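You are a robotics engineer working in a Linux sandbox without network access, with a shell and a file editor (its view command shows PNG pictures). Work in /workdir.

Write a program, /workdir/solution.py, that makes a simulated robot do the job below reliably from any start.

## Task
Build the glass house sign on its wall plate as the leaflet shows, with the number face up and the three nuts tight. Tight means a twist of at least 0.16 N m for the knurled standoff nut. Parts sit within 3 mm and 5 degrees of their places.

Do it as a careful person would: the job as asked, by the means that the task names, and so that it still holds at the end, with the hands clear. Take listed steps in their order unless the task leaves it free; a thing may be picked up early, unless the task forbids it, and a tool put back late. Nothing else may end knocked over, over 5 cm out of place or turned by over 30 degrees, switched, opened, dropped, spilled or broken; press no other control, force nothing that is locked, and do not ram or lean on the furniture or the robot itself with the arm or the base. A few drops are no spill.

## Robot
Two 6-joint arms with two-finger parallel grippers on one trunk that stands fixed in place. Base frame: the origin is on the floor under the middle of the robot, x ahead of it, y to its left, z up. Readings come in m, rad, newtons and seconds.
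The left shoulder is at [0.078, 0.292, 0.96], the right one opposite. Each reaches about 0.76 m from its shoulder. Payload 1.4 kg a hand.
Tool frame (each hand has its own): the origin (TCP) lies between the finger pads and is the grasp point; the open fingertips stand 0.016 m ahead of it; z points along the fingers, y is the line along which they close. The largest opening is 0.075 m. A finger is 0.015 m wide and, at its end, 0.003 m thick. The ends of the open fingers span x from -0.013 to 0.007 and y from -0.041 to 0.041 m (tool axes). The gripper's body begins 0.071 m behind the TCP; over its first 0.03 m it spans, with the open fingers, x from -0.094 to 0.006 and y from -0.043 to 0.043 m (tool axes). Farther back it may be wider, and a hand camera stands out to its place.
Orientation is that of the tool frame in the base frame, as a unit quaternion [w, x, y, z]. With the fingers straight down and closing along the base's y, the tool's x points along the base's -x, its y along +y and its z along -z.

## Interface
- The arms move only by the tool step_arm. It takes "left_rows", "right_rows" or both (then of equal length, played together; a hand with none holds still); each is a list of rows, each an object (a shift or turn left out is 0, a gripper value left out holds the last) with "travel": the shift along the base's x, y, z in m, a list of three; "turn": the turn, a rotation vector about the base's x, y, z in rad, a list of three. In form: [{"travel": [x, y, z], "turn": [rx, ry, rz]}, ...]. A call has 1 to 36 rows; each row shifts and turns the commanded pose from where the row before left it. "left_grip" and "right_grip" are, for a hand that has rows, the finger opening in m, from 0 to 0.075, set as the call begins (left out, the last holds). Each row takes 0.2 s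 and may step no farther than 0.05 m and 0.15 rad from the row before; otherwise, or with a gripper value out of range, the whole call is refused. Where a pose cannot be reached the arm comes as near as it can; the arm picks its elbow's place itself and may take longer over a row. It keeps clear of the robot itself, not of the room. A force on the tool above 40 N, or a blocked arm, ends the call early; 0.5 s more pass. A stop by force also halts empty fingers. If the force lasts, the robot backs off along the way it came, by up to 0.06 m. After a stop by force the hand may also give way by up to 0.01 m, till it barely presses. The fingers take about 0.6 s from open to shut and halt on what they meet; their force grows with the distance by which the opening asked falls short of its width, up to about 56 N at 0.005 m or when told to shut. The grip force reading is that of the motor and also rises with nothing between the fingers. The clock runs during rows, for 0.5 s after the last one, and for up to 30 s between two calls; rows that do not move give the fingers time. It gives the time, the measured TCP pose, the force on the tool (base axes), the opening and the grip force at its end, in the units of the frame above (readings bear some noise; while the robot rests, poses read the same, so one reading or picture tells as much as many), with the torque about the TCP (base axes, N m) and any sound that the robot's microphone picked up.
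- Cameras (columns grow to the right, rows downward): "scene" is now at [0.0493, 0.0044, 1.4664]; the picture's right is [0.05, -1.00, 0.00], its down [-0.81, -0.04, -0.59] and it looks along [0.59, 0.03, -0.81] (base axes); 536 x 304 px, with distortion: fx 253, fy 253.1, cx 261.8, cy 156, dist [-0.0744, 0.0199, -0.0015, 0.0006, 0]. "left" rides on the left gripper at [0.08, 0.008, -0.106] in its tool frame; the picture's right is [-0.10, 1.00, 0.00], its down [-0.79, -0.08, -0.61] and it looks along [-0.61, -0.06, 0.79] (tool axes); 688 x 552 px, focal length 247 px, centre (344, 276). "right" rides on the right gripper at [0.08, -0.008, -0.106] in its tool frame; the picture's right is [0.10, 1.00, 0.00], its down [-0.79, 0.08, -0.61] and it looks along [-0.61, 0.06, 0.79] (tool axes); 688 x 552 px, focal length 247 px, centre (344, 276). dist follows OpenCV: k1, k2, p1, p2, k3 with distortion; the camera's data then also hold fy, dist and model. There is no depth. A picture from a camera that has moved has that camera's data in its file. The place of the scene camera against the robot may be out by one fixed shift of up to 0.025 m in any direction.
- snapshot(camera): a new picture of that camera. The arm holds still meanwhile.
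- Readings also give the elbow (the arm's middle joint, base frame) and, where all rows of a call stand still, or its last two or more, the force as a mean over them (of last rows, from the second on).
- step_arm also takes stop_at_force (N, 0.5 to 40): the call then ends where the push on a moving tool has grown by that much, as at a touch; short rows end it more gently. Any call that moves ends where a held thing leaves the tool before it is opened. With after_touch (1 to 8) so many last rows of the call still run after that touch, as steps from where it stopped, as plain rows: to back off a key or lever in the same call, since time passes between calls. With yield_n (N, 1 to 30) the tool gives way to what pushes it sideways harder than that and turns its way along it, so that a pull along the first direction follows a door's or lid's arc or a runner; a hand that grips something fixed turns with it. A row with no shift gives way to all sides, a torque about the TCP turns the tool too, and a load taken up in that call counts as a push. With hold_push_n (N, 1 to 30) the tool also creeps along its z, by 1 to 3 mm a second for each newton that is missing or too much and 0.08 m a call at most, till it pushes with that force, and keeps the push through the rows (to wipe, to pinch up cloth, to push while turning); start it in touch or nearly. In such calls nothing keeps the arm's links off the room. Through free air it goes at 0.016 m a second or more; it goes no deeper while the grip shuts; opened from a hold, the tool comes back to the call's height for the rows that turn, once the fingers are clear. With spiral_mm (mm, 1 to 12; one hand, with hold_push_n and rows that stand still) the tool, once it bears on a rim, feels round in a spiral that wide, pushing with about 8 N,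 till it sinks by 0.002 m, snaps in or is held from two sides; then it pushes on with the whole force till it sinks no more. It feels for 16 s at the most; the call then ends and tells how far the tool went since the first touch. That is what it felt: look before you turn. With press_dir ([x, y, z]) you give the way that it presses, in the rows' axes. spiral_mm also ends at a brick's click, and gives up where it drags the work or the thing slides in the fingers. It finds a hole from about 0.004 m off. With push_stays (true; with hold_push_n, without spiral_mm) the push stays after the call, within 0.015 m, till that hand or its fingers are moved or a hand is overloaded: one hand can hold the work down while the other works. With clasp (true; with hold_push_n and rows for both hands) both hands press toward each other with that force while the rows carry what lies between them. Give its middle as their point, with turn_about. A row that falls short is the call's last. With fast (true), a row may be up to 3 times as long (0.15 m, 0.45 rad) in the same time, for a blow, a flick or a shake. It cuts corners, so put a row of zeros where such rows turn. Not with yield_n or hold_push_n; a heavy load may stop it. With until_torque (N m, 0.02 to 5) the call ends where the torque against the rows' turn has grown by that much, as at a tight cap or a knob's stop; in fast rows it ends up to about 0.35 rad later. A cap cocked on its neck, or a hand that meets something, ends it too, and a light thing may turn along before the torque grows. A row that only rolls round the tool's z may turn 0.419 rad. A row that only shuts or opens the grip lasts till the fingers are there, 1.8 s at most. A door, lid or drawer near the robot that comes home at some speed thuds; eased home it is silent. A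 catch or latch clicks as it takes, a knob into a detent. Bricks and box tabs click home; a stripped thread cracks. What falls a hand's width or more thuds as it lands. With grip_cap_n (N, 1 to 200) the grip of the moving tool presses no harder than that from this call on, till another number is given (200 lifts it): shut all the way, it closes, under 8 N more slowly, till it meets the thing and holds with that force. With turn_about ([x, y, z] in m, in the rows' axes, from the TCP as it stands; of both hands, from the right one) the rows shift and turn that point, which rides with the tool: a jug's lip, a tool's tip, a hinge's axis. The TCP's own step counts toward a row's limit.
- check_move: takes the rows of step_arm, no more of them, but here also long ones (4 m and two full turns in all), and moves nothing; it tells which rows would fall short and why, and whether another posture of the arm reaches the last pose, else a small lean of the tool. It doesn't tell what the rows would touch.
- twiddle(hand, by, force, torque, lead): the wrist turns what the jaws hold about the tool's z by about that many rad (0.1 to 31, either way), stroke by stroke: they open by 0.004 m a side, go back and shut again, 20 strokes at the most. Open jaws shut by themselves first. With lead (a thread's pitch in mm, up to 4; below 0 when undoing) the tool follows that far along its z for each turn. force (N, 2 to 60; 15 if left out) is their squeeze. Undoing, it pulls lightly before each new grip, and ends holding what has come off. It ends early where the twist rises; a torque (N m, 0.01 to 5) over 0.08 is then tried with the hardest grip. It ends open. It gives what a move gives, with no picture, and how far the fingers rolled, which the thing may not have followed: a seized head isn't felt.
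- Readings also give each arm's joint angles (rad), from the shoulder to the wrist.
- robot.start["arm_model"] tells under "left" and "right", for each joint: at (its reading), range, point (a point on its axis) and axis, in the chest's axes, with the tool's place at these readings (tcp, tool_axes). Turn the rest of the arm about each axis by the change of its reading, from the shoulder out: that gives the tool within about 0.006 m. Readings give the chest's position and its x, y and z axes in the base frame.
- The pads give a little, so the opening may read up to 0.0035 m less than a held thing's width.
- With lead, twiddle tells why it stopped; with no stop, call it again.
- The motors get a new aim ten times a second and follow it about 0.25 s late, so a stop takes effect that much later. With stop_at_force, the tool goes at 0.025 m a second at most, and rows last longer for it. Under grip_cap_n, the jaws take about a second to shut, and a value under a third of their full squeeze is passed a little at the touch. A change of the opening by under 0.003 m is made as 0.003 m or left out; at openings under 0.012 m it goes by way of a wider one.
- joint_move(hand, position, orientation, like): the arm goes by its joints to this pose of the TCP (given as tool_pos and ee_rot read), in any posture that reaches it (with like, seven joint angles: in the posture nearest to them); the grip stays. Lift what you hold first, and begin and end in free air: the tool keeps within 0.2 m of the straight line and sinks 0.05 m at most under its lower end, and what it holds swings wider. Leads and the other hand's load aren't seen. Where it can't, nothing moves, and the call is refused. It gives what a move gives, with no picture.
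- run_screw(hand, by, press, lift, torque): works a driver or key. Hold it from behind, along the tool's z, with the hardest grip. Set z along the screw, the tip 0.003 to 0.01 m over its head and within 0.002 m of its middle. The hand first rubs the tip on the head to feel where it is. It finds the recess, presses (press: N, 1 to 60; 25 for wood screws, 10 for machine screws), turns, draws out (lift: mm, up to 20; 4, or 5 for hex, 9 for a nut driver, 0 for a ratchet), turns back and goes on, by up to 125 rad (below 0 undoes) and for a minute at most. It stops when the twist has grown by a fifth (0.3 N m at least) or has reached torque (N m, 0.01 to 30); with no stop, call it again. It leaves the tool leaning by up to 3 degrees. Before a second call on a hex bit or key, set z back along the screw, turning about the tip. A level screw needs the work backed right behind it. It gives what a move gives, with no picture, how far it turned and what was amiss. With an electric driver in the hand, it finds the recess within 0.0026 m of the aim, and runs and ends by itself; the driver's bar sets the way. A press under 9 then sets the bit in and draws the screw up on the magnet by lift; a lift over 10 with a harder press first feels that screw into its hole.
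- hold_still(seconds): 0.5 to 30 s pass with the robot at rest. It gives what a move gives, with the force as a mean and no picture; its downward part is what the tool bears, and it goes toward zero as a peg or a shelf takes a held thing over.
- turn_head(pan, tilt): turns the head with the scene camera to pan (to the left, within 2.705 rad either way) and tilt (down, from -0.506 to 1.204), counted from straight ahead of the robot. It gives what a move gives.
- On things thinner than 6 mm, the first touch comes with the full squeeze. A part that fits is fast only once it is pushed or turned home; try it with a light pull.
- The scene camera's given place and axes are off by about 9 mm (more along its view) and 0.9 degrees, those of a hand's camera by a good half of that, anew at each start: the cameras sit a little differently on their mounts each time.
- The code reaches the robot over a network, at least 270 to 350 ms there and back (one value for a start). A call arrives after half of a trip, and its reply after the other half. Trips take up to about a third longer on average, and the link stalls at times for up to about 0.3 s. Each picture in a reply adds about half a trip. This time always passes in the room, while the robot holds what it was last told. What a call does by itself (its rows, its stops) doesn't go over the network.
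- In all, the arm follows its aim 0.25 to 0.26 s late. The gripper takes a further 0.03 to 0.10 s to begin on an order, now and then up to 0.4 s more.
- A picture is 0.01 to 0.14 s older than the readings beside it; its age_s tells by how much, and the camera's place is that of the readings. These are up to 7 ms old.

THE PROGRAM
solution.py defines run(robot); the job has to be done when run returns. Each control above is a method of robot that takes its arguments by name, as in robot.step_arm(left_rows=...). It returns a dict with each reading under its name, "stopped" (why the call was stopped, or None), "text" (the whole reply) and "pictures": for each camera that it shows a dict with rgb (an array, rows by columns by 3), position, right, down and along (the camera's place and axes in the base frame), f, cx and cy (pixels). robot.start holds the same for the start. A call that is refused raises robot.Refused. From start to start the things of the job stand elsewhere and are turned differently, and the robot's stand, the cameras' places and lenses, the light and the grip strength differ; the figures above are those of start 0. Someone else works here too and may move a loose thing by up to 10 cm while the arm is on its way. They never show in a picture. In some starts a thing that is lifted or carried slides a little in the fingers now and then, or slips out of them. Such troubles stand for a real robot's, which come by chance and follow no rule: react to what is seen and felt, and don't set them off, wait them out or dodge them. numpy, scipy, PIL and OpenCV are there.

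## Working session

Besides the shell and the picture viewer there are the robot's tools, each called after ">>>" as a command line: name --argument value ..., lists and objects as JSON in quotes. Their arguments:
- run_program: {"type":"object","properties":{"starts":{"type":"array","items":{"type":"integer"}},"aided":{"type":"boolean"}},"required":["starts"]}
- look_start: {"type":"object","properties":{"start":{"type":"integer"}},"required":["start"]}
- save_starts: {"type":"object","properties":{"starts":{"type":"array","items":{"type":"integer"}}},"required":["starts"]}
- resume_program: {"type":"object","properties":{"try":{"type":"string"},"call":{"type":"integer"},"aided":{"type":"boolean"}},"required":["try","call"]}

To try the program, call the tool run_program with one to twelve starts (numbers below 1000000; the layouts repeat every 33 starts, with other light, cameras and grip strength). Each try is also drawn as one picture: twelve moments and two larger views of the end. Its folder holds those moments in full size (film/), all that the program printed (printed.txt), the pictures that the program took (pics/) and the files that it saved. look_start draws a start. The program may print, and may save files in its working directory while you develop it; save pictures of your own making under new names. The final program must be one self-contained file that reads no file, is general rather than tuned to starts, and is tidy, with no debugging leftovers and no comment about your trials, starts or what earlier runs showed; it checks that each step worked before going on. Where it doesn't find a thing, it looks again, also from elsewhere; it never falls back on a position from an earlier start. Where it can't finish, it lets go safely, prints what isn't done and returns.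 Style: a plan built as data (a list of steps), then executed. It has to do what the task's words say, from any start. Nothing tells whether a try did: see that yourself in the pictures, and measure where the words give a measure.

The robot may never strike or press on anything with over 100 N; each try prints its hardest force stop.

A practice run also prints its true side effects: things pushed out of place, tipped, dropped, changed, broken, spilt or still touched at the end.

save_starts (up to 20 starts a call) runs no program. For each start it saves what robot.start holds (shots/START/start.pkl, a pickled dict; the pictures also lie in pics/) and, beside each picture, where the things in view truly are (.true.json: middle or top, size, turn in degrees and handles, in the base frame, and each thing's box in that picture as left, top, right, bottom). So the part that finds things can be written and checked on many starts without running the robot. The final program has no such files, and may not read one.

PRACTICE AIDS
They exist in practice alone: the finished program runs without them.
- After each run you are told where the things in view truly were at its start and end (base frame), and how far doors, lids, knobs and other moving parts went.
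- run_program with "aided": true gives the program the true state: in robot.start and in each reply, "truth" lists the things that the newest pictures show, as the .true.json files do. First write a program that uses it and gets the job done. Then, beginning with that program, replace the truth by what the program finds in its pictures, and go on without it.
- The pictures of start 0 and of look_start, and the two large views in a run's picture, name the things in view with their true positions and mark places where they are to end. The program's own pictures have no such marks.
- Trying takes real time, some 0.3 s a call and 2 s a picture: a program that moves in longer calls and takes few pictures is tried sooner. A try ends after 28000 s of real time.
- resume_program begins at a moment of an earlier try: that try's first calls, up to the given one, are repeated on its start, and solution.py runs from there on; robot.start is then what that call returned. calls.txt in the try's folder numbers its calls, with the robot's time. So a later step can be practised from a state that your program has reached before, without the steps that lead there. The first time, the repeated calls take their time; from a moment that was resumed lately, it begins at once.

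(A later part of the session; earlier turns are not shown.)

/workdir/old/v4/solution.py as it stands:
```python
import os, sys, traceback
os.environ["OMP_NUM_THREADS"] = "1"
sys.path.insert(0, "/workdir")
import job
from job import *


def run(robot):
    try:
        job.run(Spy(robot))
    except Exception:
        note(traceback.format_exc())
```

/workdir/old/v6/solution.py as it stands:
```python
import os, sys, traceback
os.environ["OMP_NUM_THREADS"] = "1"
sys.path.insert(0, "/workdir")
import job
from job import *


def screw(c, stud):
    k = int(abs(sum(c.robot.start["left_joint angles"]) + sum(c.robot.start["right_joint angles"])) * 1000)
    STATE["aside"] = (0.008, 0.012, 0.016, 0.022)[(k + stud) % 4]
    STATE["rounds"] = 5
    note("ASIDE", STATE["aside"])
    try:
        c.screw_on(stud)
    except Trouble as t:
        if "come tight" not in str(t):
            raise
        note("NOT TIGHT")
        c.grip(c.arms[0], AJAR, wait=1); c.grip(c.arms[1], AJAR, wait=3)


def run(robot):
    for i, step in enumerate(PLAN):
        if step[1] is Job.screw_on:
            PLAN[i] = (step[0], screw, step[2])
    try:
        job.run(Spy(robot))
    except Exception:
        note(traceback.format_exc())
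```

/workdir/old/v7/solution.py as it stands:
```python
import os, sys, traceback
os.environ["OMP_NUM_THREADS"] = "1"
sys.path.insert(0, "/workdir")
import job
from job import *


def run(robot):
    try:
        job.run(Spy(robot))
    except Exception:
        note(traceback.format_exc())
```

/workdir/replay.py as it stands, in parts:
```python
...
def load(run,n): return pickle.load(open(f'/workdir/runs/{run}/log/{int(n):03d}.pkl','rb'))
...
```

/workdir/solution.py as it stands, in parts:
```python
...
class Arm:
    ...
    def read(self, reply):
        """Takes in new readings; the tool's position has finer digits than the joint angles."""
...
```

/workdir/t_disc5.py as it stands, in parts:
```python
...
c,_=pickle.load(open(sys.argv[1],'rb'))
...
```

View /workdir/runs/031_start162/film.png

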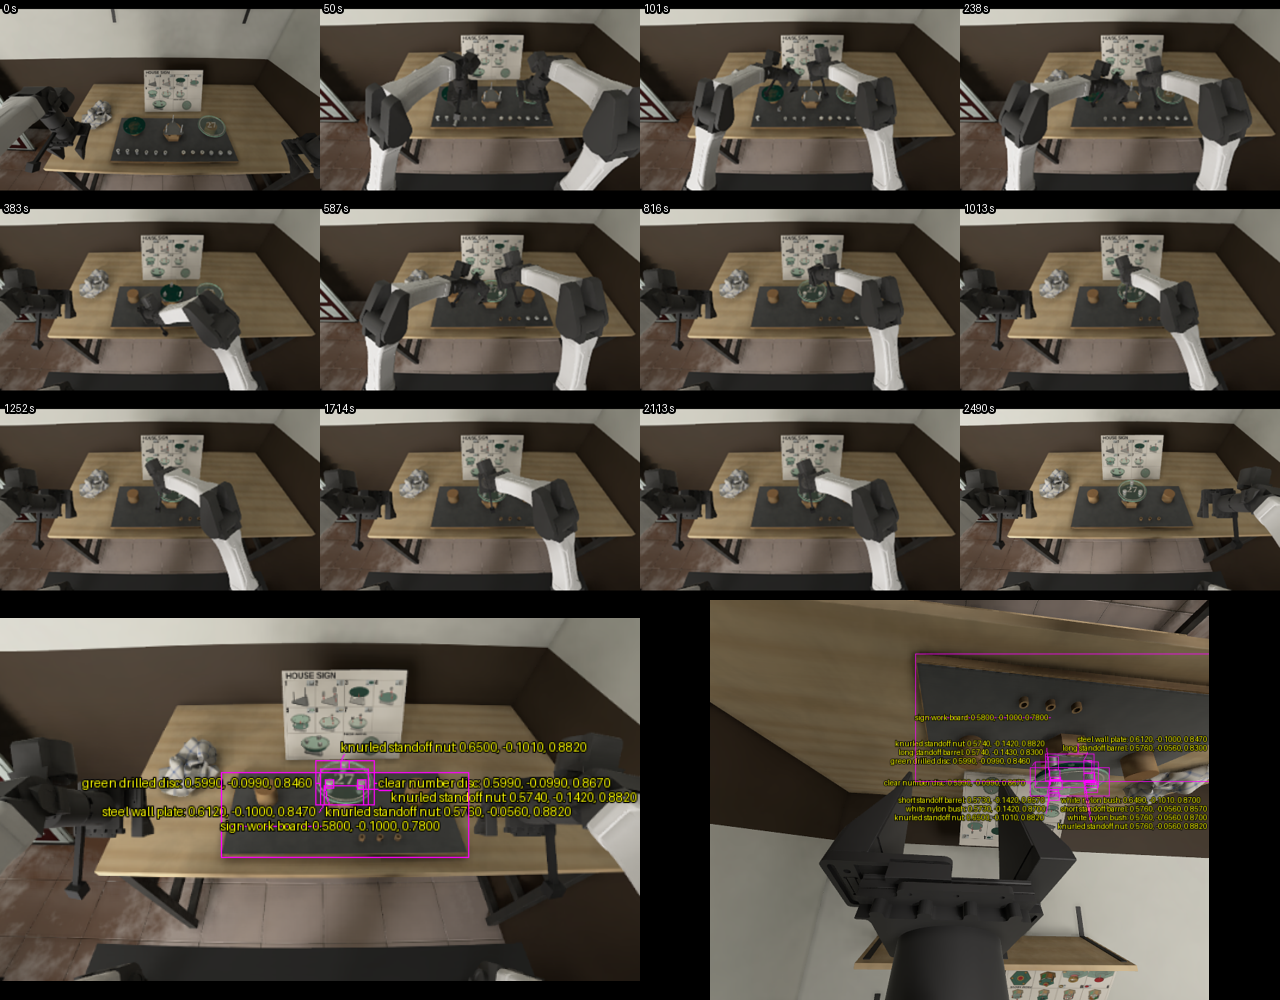

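```bash
cd /workdir && cat > t_end.py <<'EOF'
import glob,json,cv2,numpy as np,sys
C={141:(.55,.05),150:(.6,0),135:(.6,-.1),144:(.55,0),151:(.5,0),156:(.6,-.05),158:(.5,.1),138:(.6,.1),137:(.65,-.05),148:(.6,.05),162:(.6,-.1),139:(.55,.05)}
ims=[]
for s,c in C.items():
    f=sorted(glob.glob(f'runs/031_start{s}/pics/*_[lr]*.png'),key=lambda f:int(f.split('/')[-1].split('_')[0]))[-1]
    im=cv2.imread(f); j=json.load(open(f[:-3]+'json'))
    if not ims: print(j)
    im=cv2.rotate(im,cv2.ROTATE_180)
    im=cv2.resize(im[60:400,120:570],(500,378),interpolation=cv2.INTER_CUBIC)
    cv2.putText(im,str(s),(5,25),0,0.9,(0,0,255),2); ims.append(im)
cv2.imwrite('tmp/a.png',np.vstack([np.hstack(ims[i:i+4]) for i in (0,4,8)]))
EOF
python t_end.py; for s in 162 137 139; do echo $s; grep snapshot runs/031_start$s/calls.txt | awk '{printf "%s:%d ",$1,$2}' | tr ' ' '\n' | awk -F: '$2>1000' | tr '\n' ' '; echo; done
```

```text
{'position': [0.4228, -0.0283, 0.9944], 'right': [-0.6216, 0.7786, -0.0857], 'down': [0.0948, 0.1834, 0.9785], 'along': [0.7775, 0.6002, -0.1879], 'f': 246.7, 'cx': 344.0, 'cy': 276.0, 'age_s': 0.043}
162
532:1101 534:1104 538:1114 539:1114 541:1117 542:1118 547:1124 548:1125 551:1130 552:1130 554:1139 557:1144 560:1150 564:1161 567:1168 597:1303 600:1310 671:1558 674:1563 677:1569 738:1767 741:1772 744:1778 805:1976 808:1981 811:1987 872:2184 874:2187 878:2196 879:2197 881:2199 882:2200 884:2203 885:2203 888:2208 889:2208 891:2215 894:2220 898:2227 902:2238 905:2245 935:2378 938:2385 964:2480 966:2485 
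137
525:1112 528:1120 564:1257 566:1260 571:1270 572:1271 574:1274 575:1274 577:1277 578:1277 580:1280 581:1280 586:1287 587:1287 590:1292 591:1293 593:1301 596:1306 600:1313 605:1327 608:1334 638:1474 641:1481 712:1731 715:1737 719:1744 780:1943 783:1948 786:1954 847:2153 850:2157 854:2165 874:2224 876:2230 
139
481:1112 484:1117 487:1124 548:1325 551:1330 555:1337 611:1520 613:1524 617:1533 618:1534 620:1538 621:1538 623:1541 624:1541 626:1544 627:1544 631:1550 632:1551 635:1556 636:1556 638:1566 641:1571 644:1578 648:1590 651:1598 681:1732 684:1740 755:1991 758:1996 761:2003 821:2197 823:2201 827:2210 828:2211 830:2214 831:2215 833:2218 834:2219 837:2224 838:2225 840:2234 843:2238 846:2245 850:2257 853:2264 883:2399 886:2406 912:2503 914:2508 
```

View /workdir/tmp/a.png

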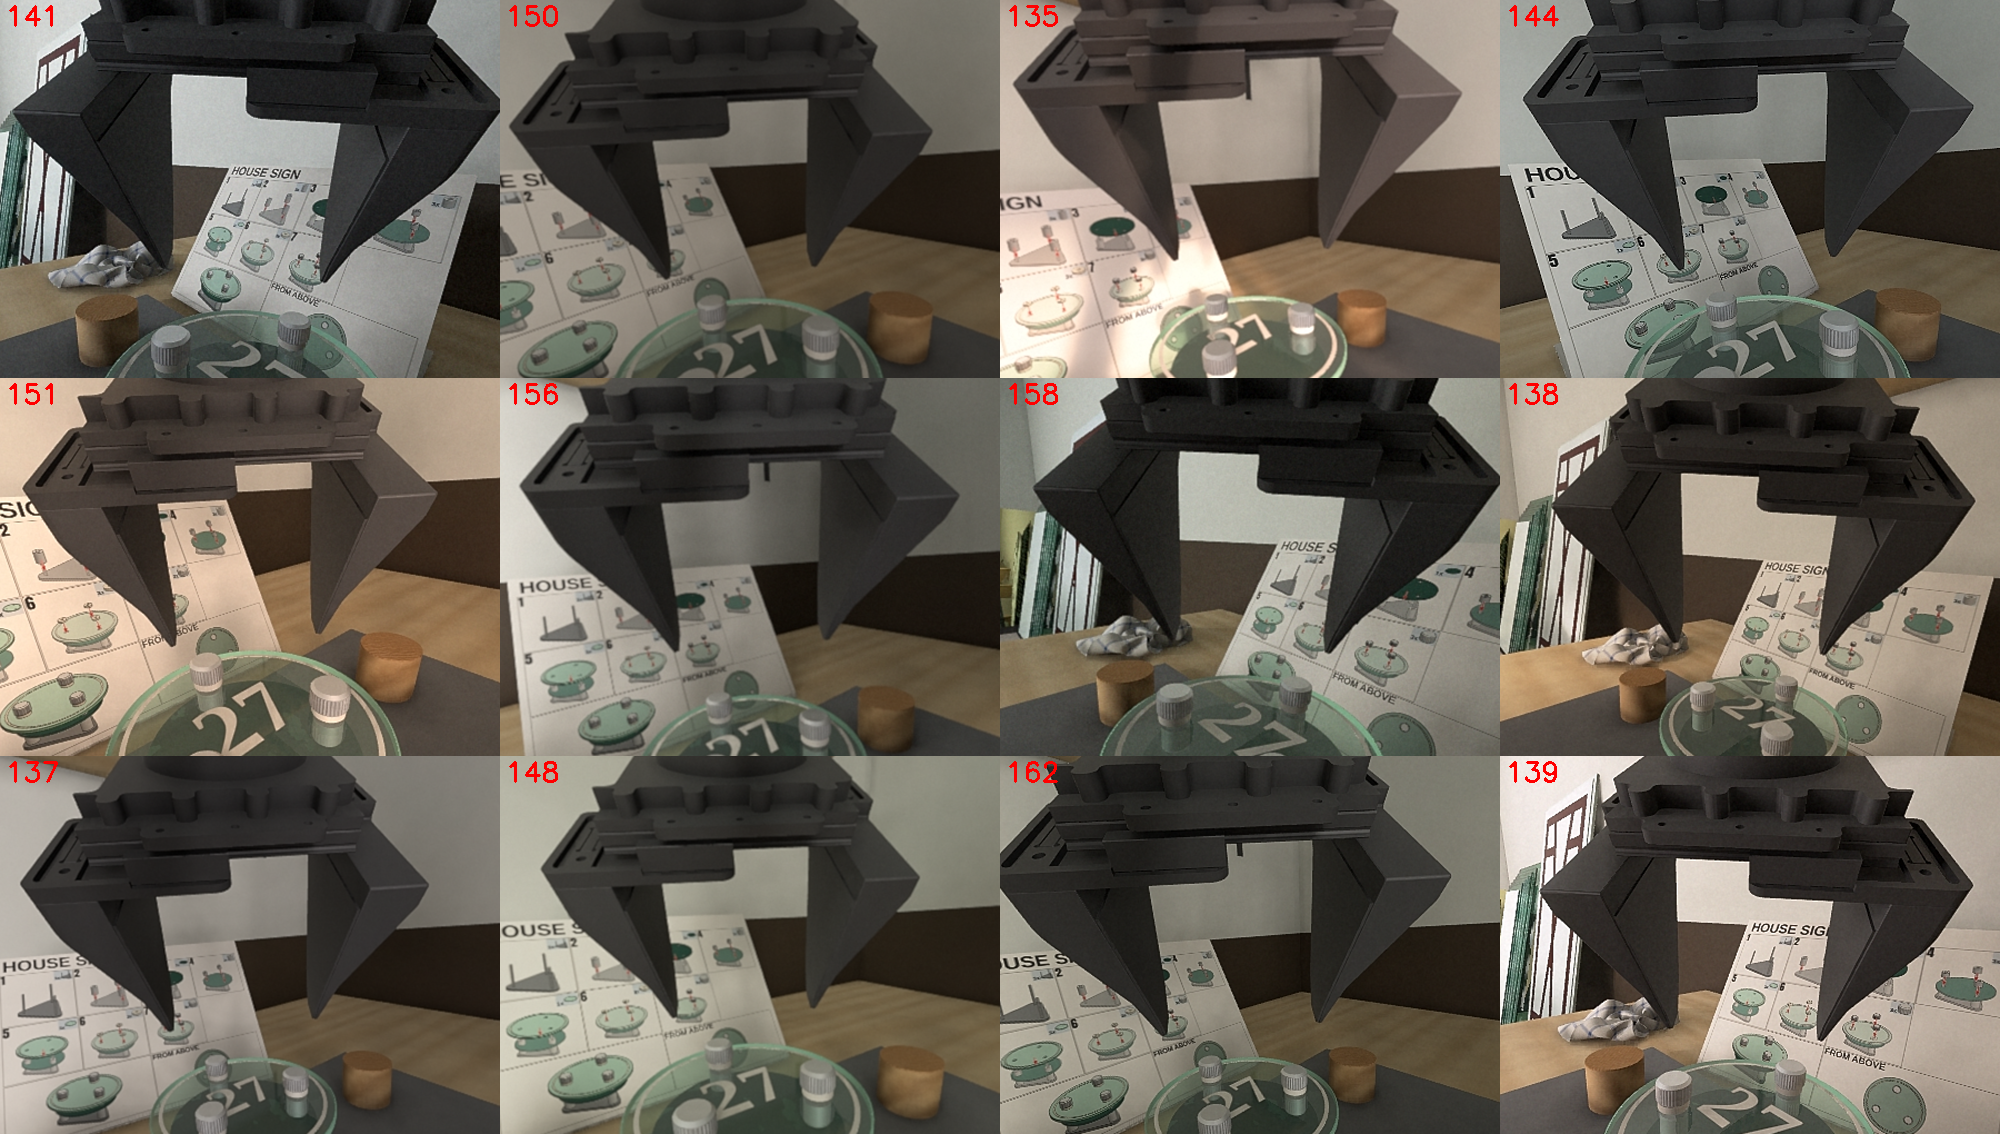

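```bash
cd /workdir && cat > t_grips.py <<'EOF'
import glob,json,cv2,numpy as np,sys
rows=[]
for s,lo,hi in ((162,555,880),(137,595,860),(139,440,770),(156,480,600)):
    fs=[f for f in sorted(glob.glob(f'runs/031_start{s}/pics/*_[lr]*.png'),key=lambda f:int(f.split('/')[-1].split('_')[0]))]
    print(s,[f.split('/')[-1][:5] for f in fs if int(f.split('/')[-1].split('_')[0])>lo-30])
EOF
python t_grips.py
```

```text
162 ['542_r', '546_r', '586_r', '588_r', '592_r', '593_l', '595_r', '596_l', '602_r', '603_l', '606_r', '607_l', '609_r', '612_r', '615_r', '619_r', '622_r', '654_r', '657_r', '732_r', '735_r', '738_r', '801_r', '804_r', '807_r', '870_r', '873_r', '876_r', '939_r', '941_r', '945_r', '946_l', '948_r', '949_l', '951_r', '952_l', '955_r', '956_l', '958_r', '961_r', '966_r', '970_r', '973_r', '1004_', '1007_', '1034_', '1036_']
137 ['580_r', '583_r', '622_r', '624_r', '629_r', '630_l', '632_r', '633_l', '635_r', '636_l', '638_r', '639_l', '644_r', '645_l', '648_r', '649_l', '651_r', '654_r', '658_r', '664_r', '667_r', '699_r', '702_r', '776_r', '779_r', '783_r', '846_r', '849_r', '852_r', '915_r', '918_r', '922_r', '942_r', '944_l']
139 ['414_l', '418_l', '421_l', '454_l', '457_l', '533_l', '536_l', '539_l', '604_l', '607_l', '611_l', '669_r', '671_r', '675_r', '676_l', '678_r', '679_l', '682_r', '683_l', '685_r', '686_l', '690_r', '691_l', '694_r', '695_l', '697_l', '700_l', '703_l', '707_l', '710_l', '742_l', '745_l', '818_l', '821_l', '824_l', '886_r', '888_r', '892_r', '893_l', '895_r', '896_l', '898_r', '899_l', '903_r', '904_l', '906_l', '909_l', '912_l', '916_l', '919_l', '950_l', '953_l', '980_l', '982_r']
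156 ['460_r', '462_r', '466_r', '467_l', '469_r', '470_l', '472_r', '473_l', '475_r', '476_l', '479_r', '480_l', '483_l', '486_l', '489_l', '493_l', '496_l', '529_l', '532_l', '560_r', '562_r', '566_r', '567_l', '569_r', '570_l', '575_r', '576_l', '579_r', '580_l', '582_r', '585_r', '589_r', '593_r', '597_r', '629_r', '632_r', '659_r', '661_l']
```

```bash
cd /workdir && cat > t_grips.py <<'EOF'
import glob,json,cv2,numpy as np,sys
rows=[]
for s,ns in ((162,(619,622,654,657,735,738,804,807)),(137,(664,667,699,702,779,783,849,852)),(139,(707,710,742,745,821,824,916,919)),(156,(493,496,529,532,593,597,629,632))):
    r=[]
    for n in ns:
        f=glob.glob(f'runs/031_start{s}/pics/{n}_*.png')[0]
        im=cv2.rotate(cv2.imread(f),cv2.ROTATE_180)
        im=cv2.resize(im[255:385,290:400],(242,286),interpolation=cv2.INTER_CUBIC)
        im=np.clip(im*(110/im.mean()),0,255).astype('uint8')
        cv2.putText(im,f'{s} {n}',(5,20),0,0.6,(0,0,255),2); r.append(im)
    rows.append(np.hstack(r))
cv2.imwrite('tmp/a.png',np.vstack(rows))
EOF
python t_grips.py
```

```text
(no output)
```

View /workdir/tmp/a.png

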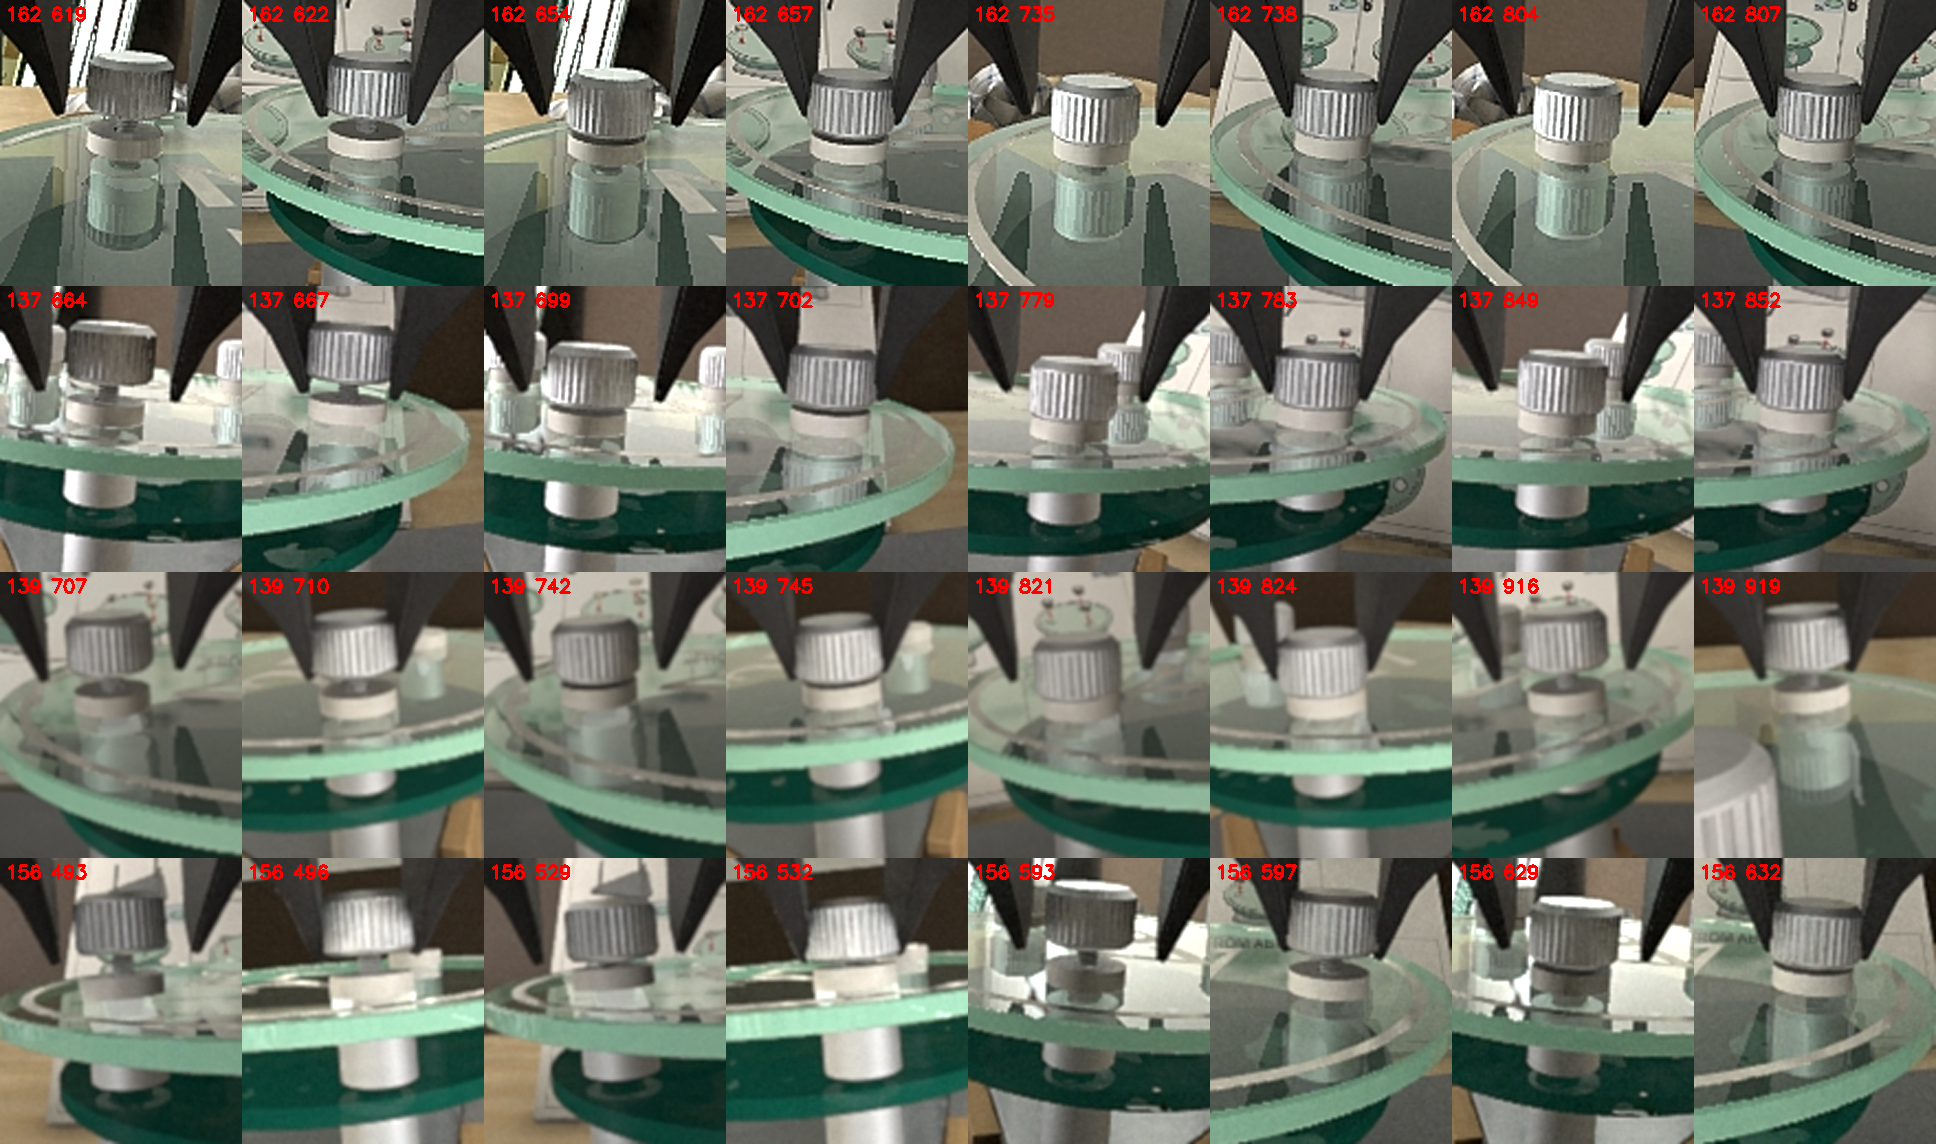

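```bash
cd /workdir && cmp solution.py runs/031_start139/solution.py && echo "same as tested" && grep -nE "open\(|pickle|truth|devlog|/workdir|sys\.|os\.|sleep|DEV|TODO" solution.py; grep -nE "^(import|from) " solution.py; grep -nE "^\s*#" solution.py | cut -c1-150; grep -n "print(" solution.py | cut -c1-150; python -c "import ast;ast.parse(open('solution.py').read());print('parses')"
```

```text
same as tested
8:from collections import namedtuple
9:from functools import cached_property, lru_cache
10:from itertools import cycle, product, takewhile
12:import cv2
13:import numpy as np
14:from scipy.ndimage import gaussian_filter1d
15:from scipy.spatial import ConvexHull
16:from scipy.spatial.distance import cdist
17:from scipy.spatial.transform import Rotation
19:# ---- Geometry, and fitting a model to pictures -----------------------------------------------------------
104:# How the colour changes from outside an edge to its inside; ANY takes every change.
310:        # Close to the camera a small error spans many pixels, so misfits are counted in coarser units there.
340:        # Blur is even in linear light, so the edge's exact place is taken there.
400:                    # Blur and shading swell or shrink each outline a little, so its size tells nothing of its distance.
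481:# ---- The kit and the gripper -----------------------------------------------------------------------------
483:# The kit, in the board's frame: its origin is on the mat under the wall plate's middle.
499:# How far a part's foot reaches under its origin.
501:# Runs of the outline of the number on the clear disc, in mm, with the paint on their left.
584:# A finger in the tool's frame, in mm (x, y outward from its pad, z): runs of its outline with their outward ways,
585:# and the corners of its two convex pieces.
623:# ---- The arms --------------------------------------------------------------------------------------------
629:# The elbow's room counts for less, since a stretched arm is hard to steer.
631:# The wrist has to stay ahead of this point or above it, or it meets the trunk.
636:# Balls (x, y, z, radius) that fill out the wrist, the gripper, its open fingers and its camera.
849:# ---- Searching for loose parts ---------------------------------------------------------------------------
935:# ---- Moving and looking ----------------------------------------------------------------------------------
938:# How far before and above a point the fingertips stand for a close look at it, and the hand's pitch; the best first.
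1257:# ---- The job ---------------------------------------------------------------------------------------------
1259:# How high over an upright part's origin the fingertips take it.
1261:# Heights at which a part may be let go on its stud, the best first.
1264:# Finger openings: to take a small part, to let it go, to come at a disc's rim and to leave it.
1266:# The turn (degrees) that starts a nut on its thread before it is let go.
1269:# The thread's pitch, and the twist that a nut is given, with a margin over the 0.16 N m that count as tight.
1271:# The height at which a nut takes its thread, and the turns from there to its seat.
1275:# How far beyond its axis and over its seat the fingertips hold a nut to turn it; the best first.
1277:# The forces with which a fingertip presses on the clear disc and drags it.
1279:# How far over its seat a part may rest on its stud.
1281:# Places of the left hand (x, y, z over the board; yaw, pitch) for the first look, and for a search.
1284:# A hand, its pose on a disc in the disc's frame, its ways off the rim before and after,
1285:# and either the height at which it lets go on the studs or the angle of a turn on the spot.
1287:# A hand, its pitch, the number of its hold on a nut, and the yaws at which a stroke begins and ends.
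2009:        # With a light grip, or while the nut runs free, the twist that is read is that of the joints' friction.
2042:# A step's name, its action with any arguments, and whether the later steps depend on it.
2019:        print(f"Nut {stud + 1} holds against a twist of {np.median(twists[-3:]) - idle:.2f} N m.")
2062:        print(f"{step.name}: {trouble}")
2086:    print("Not done: " + "; ".join(step.name for step in undone) if undone else "The sign is built and its nuts are tight.")
parses
```

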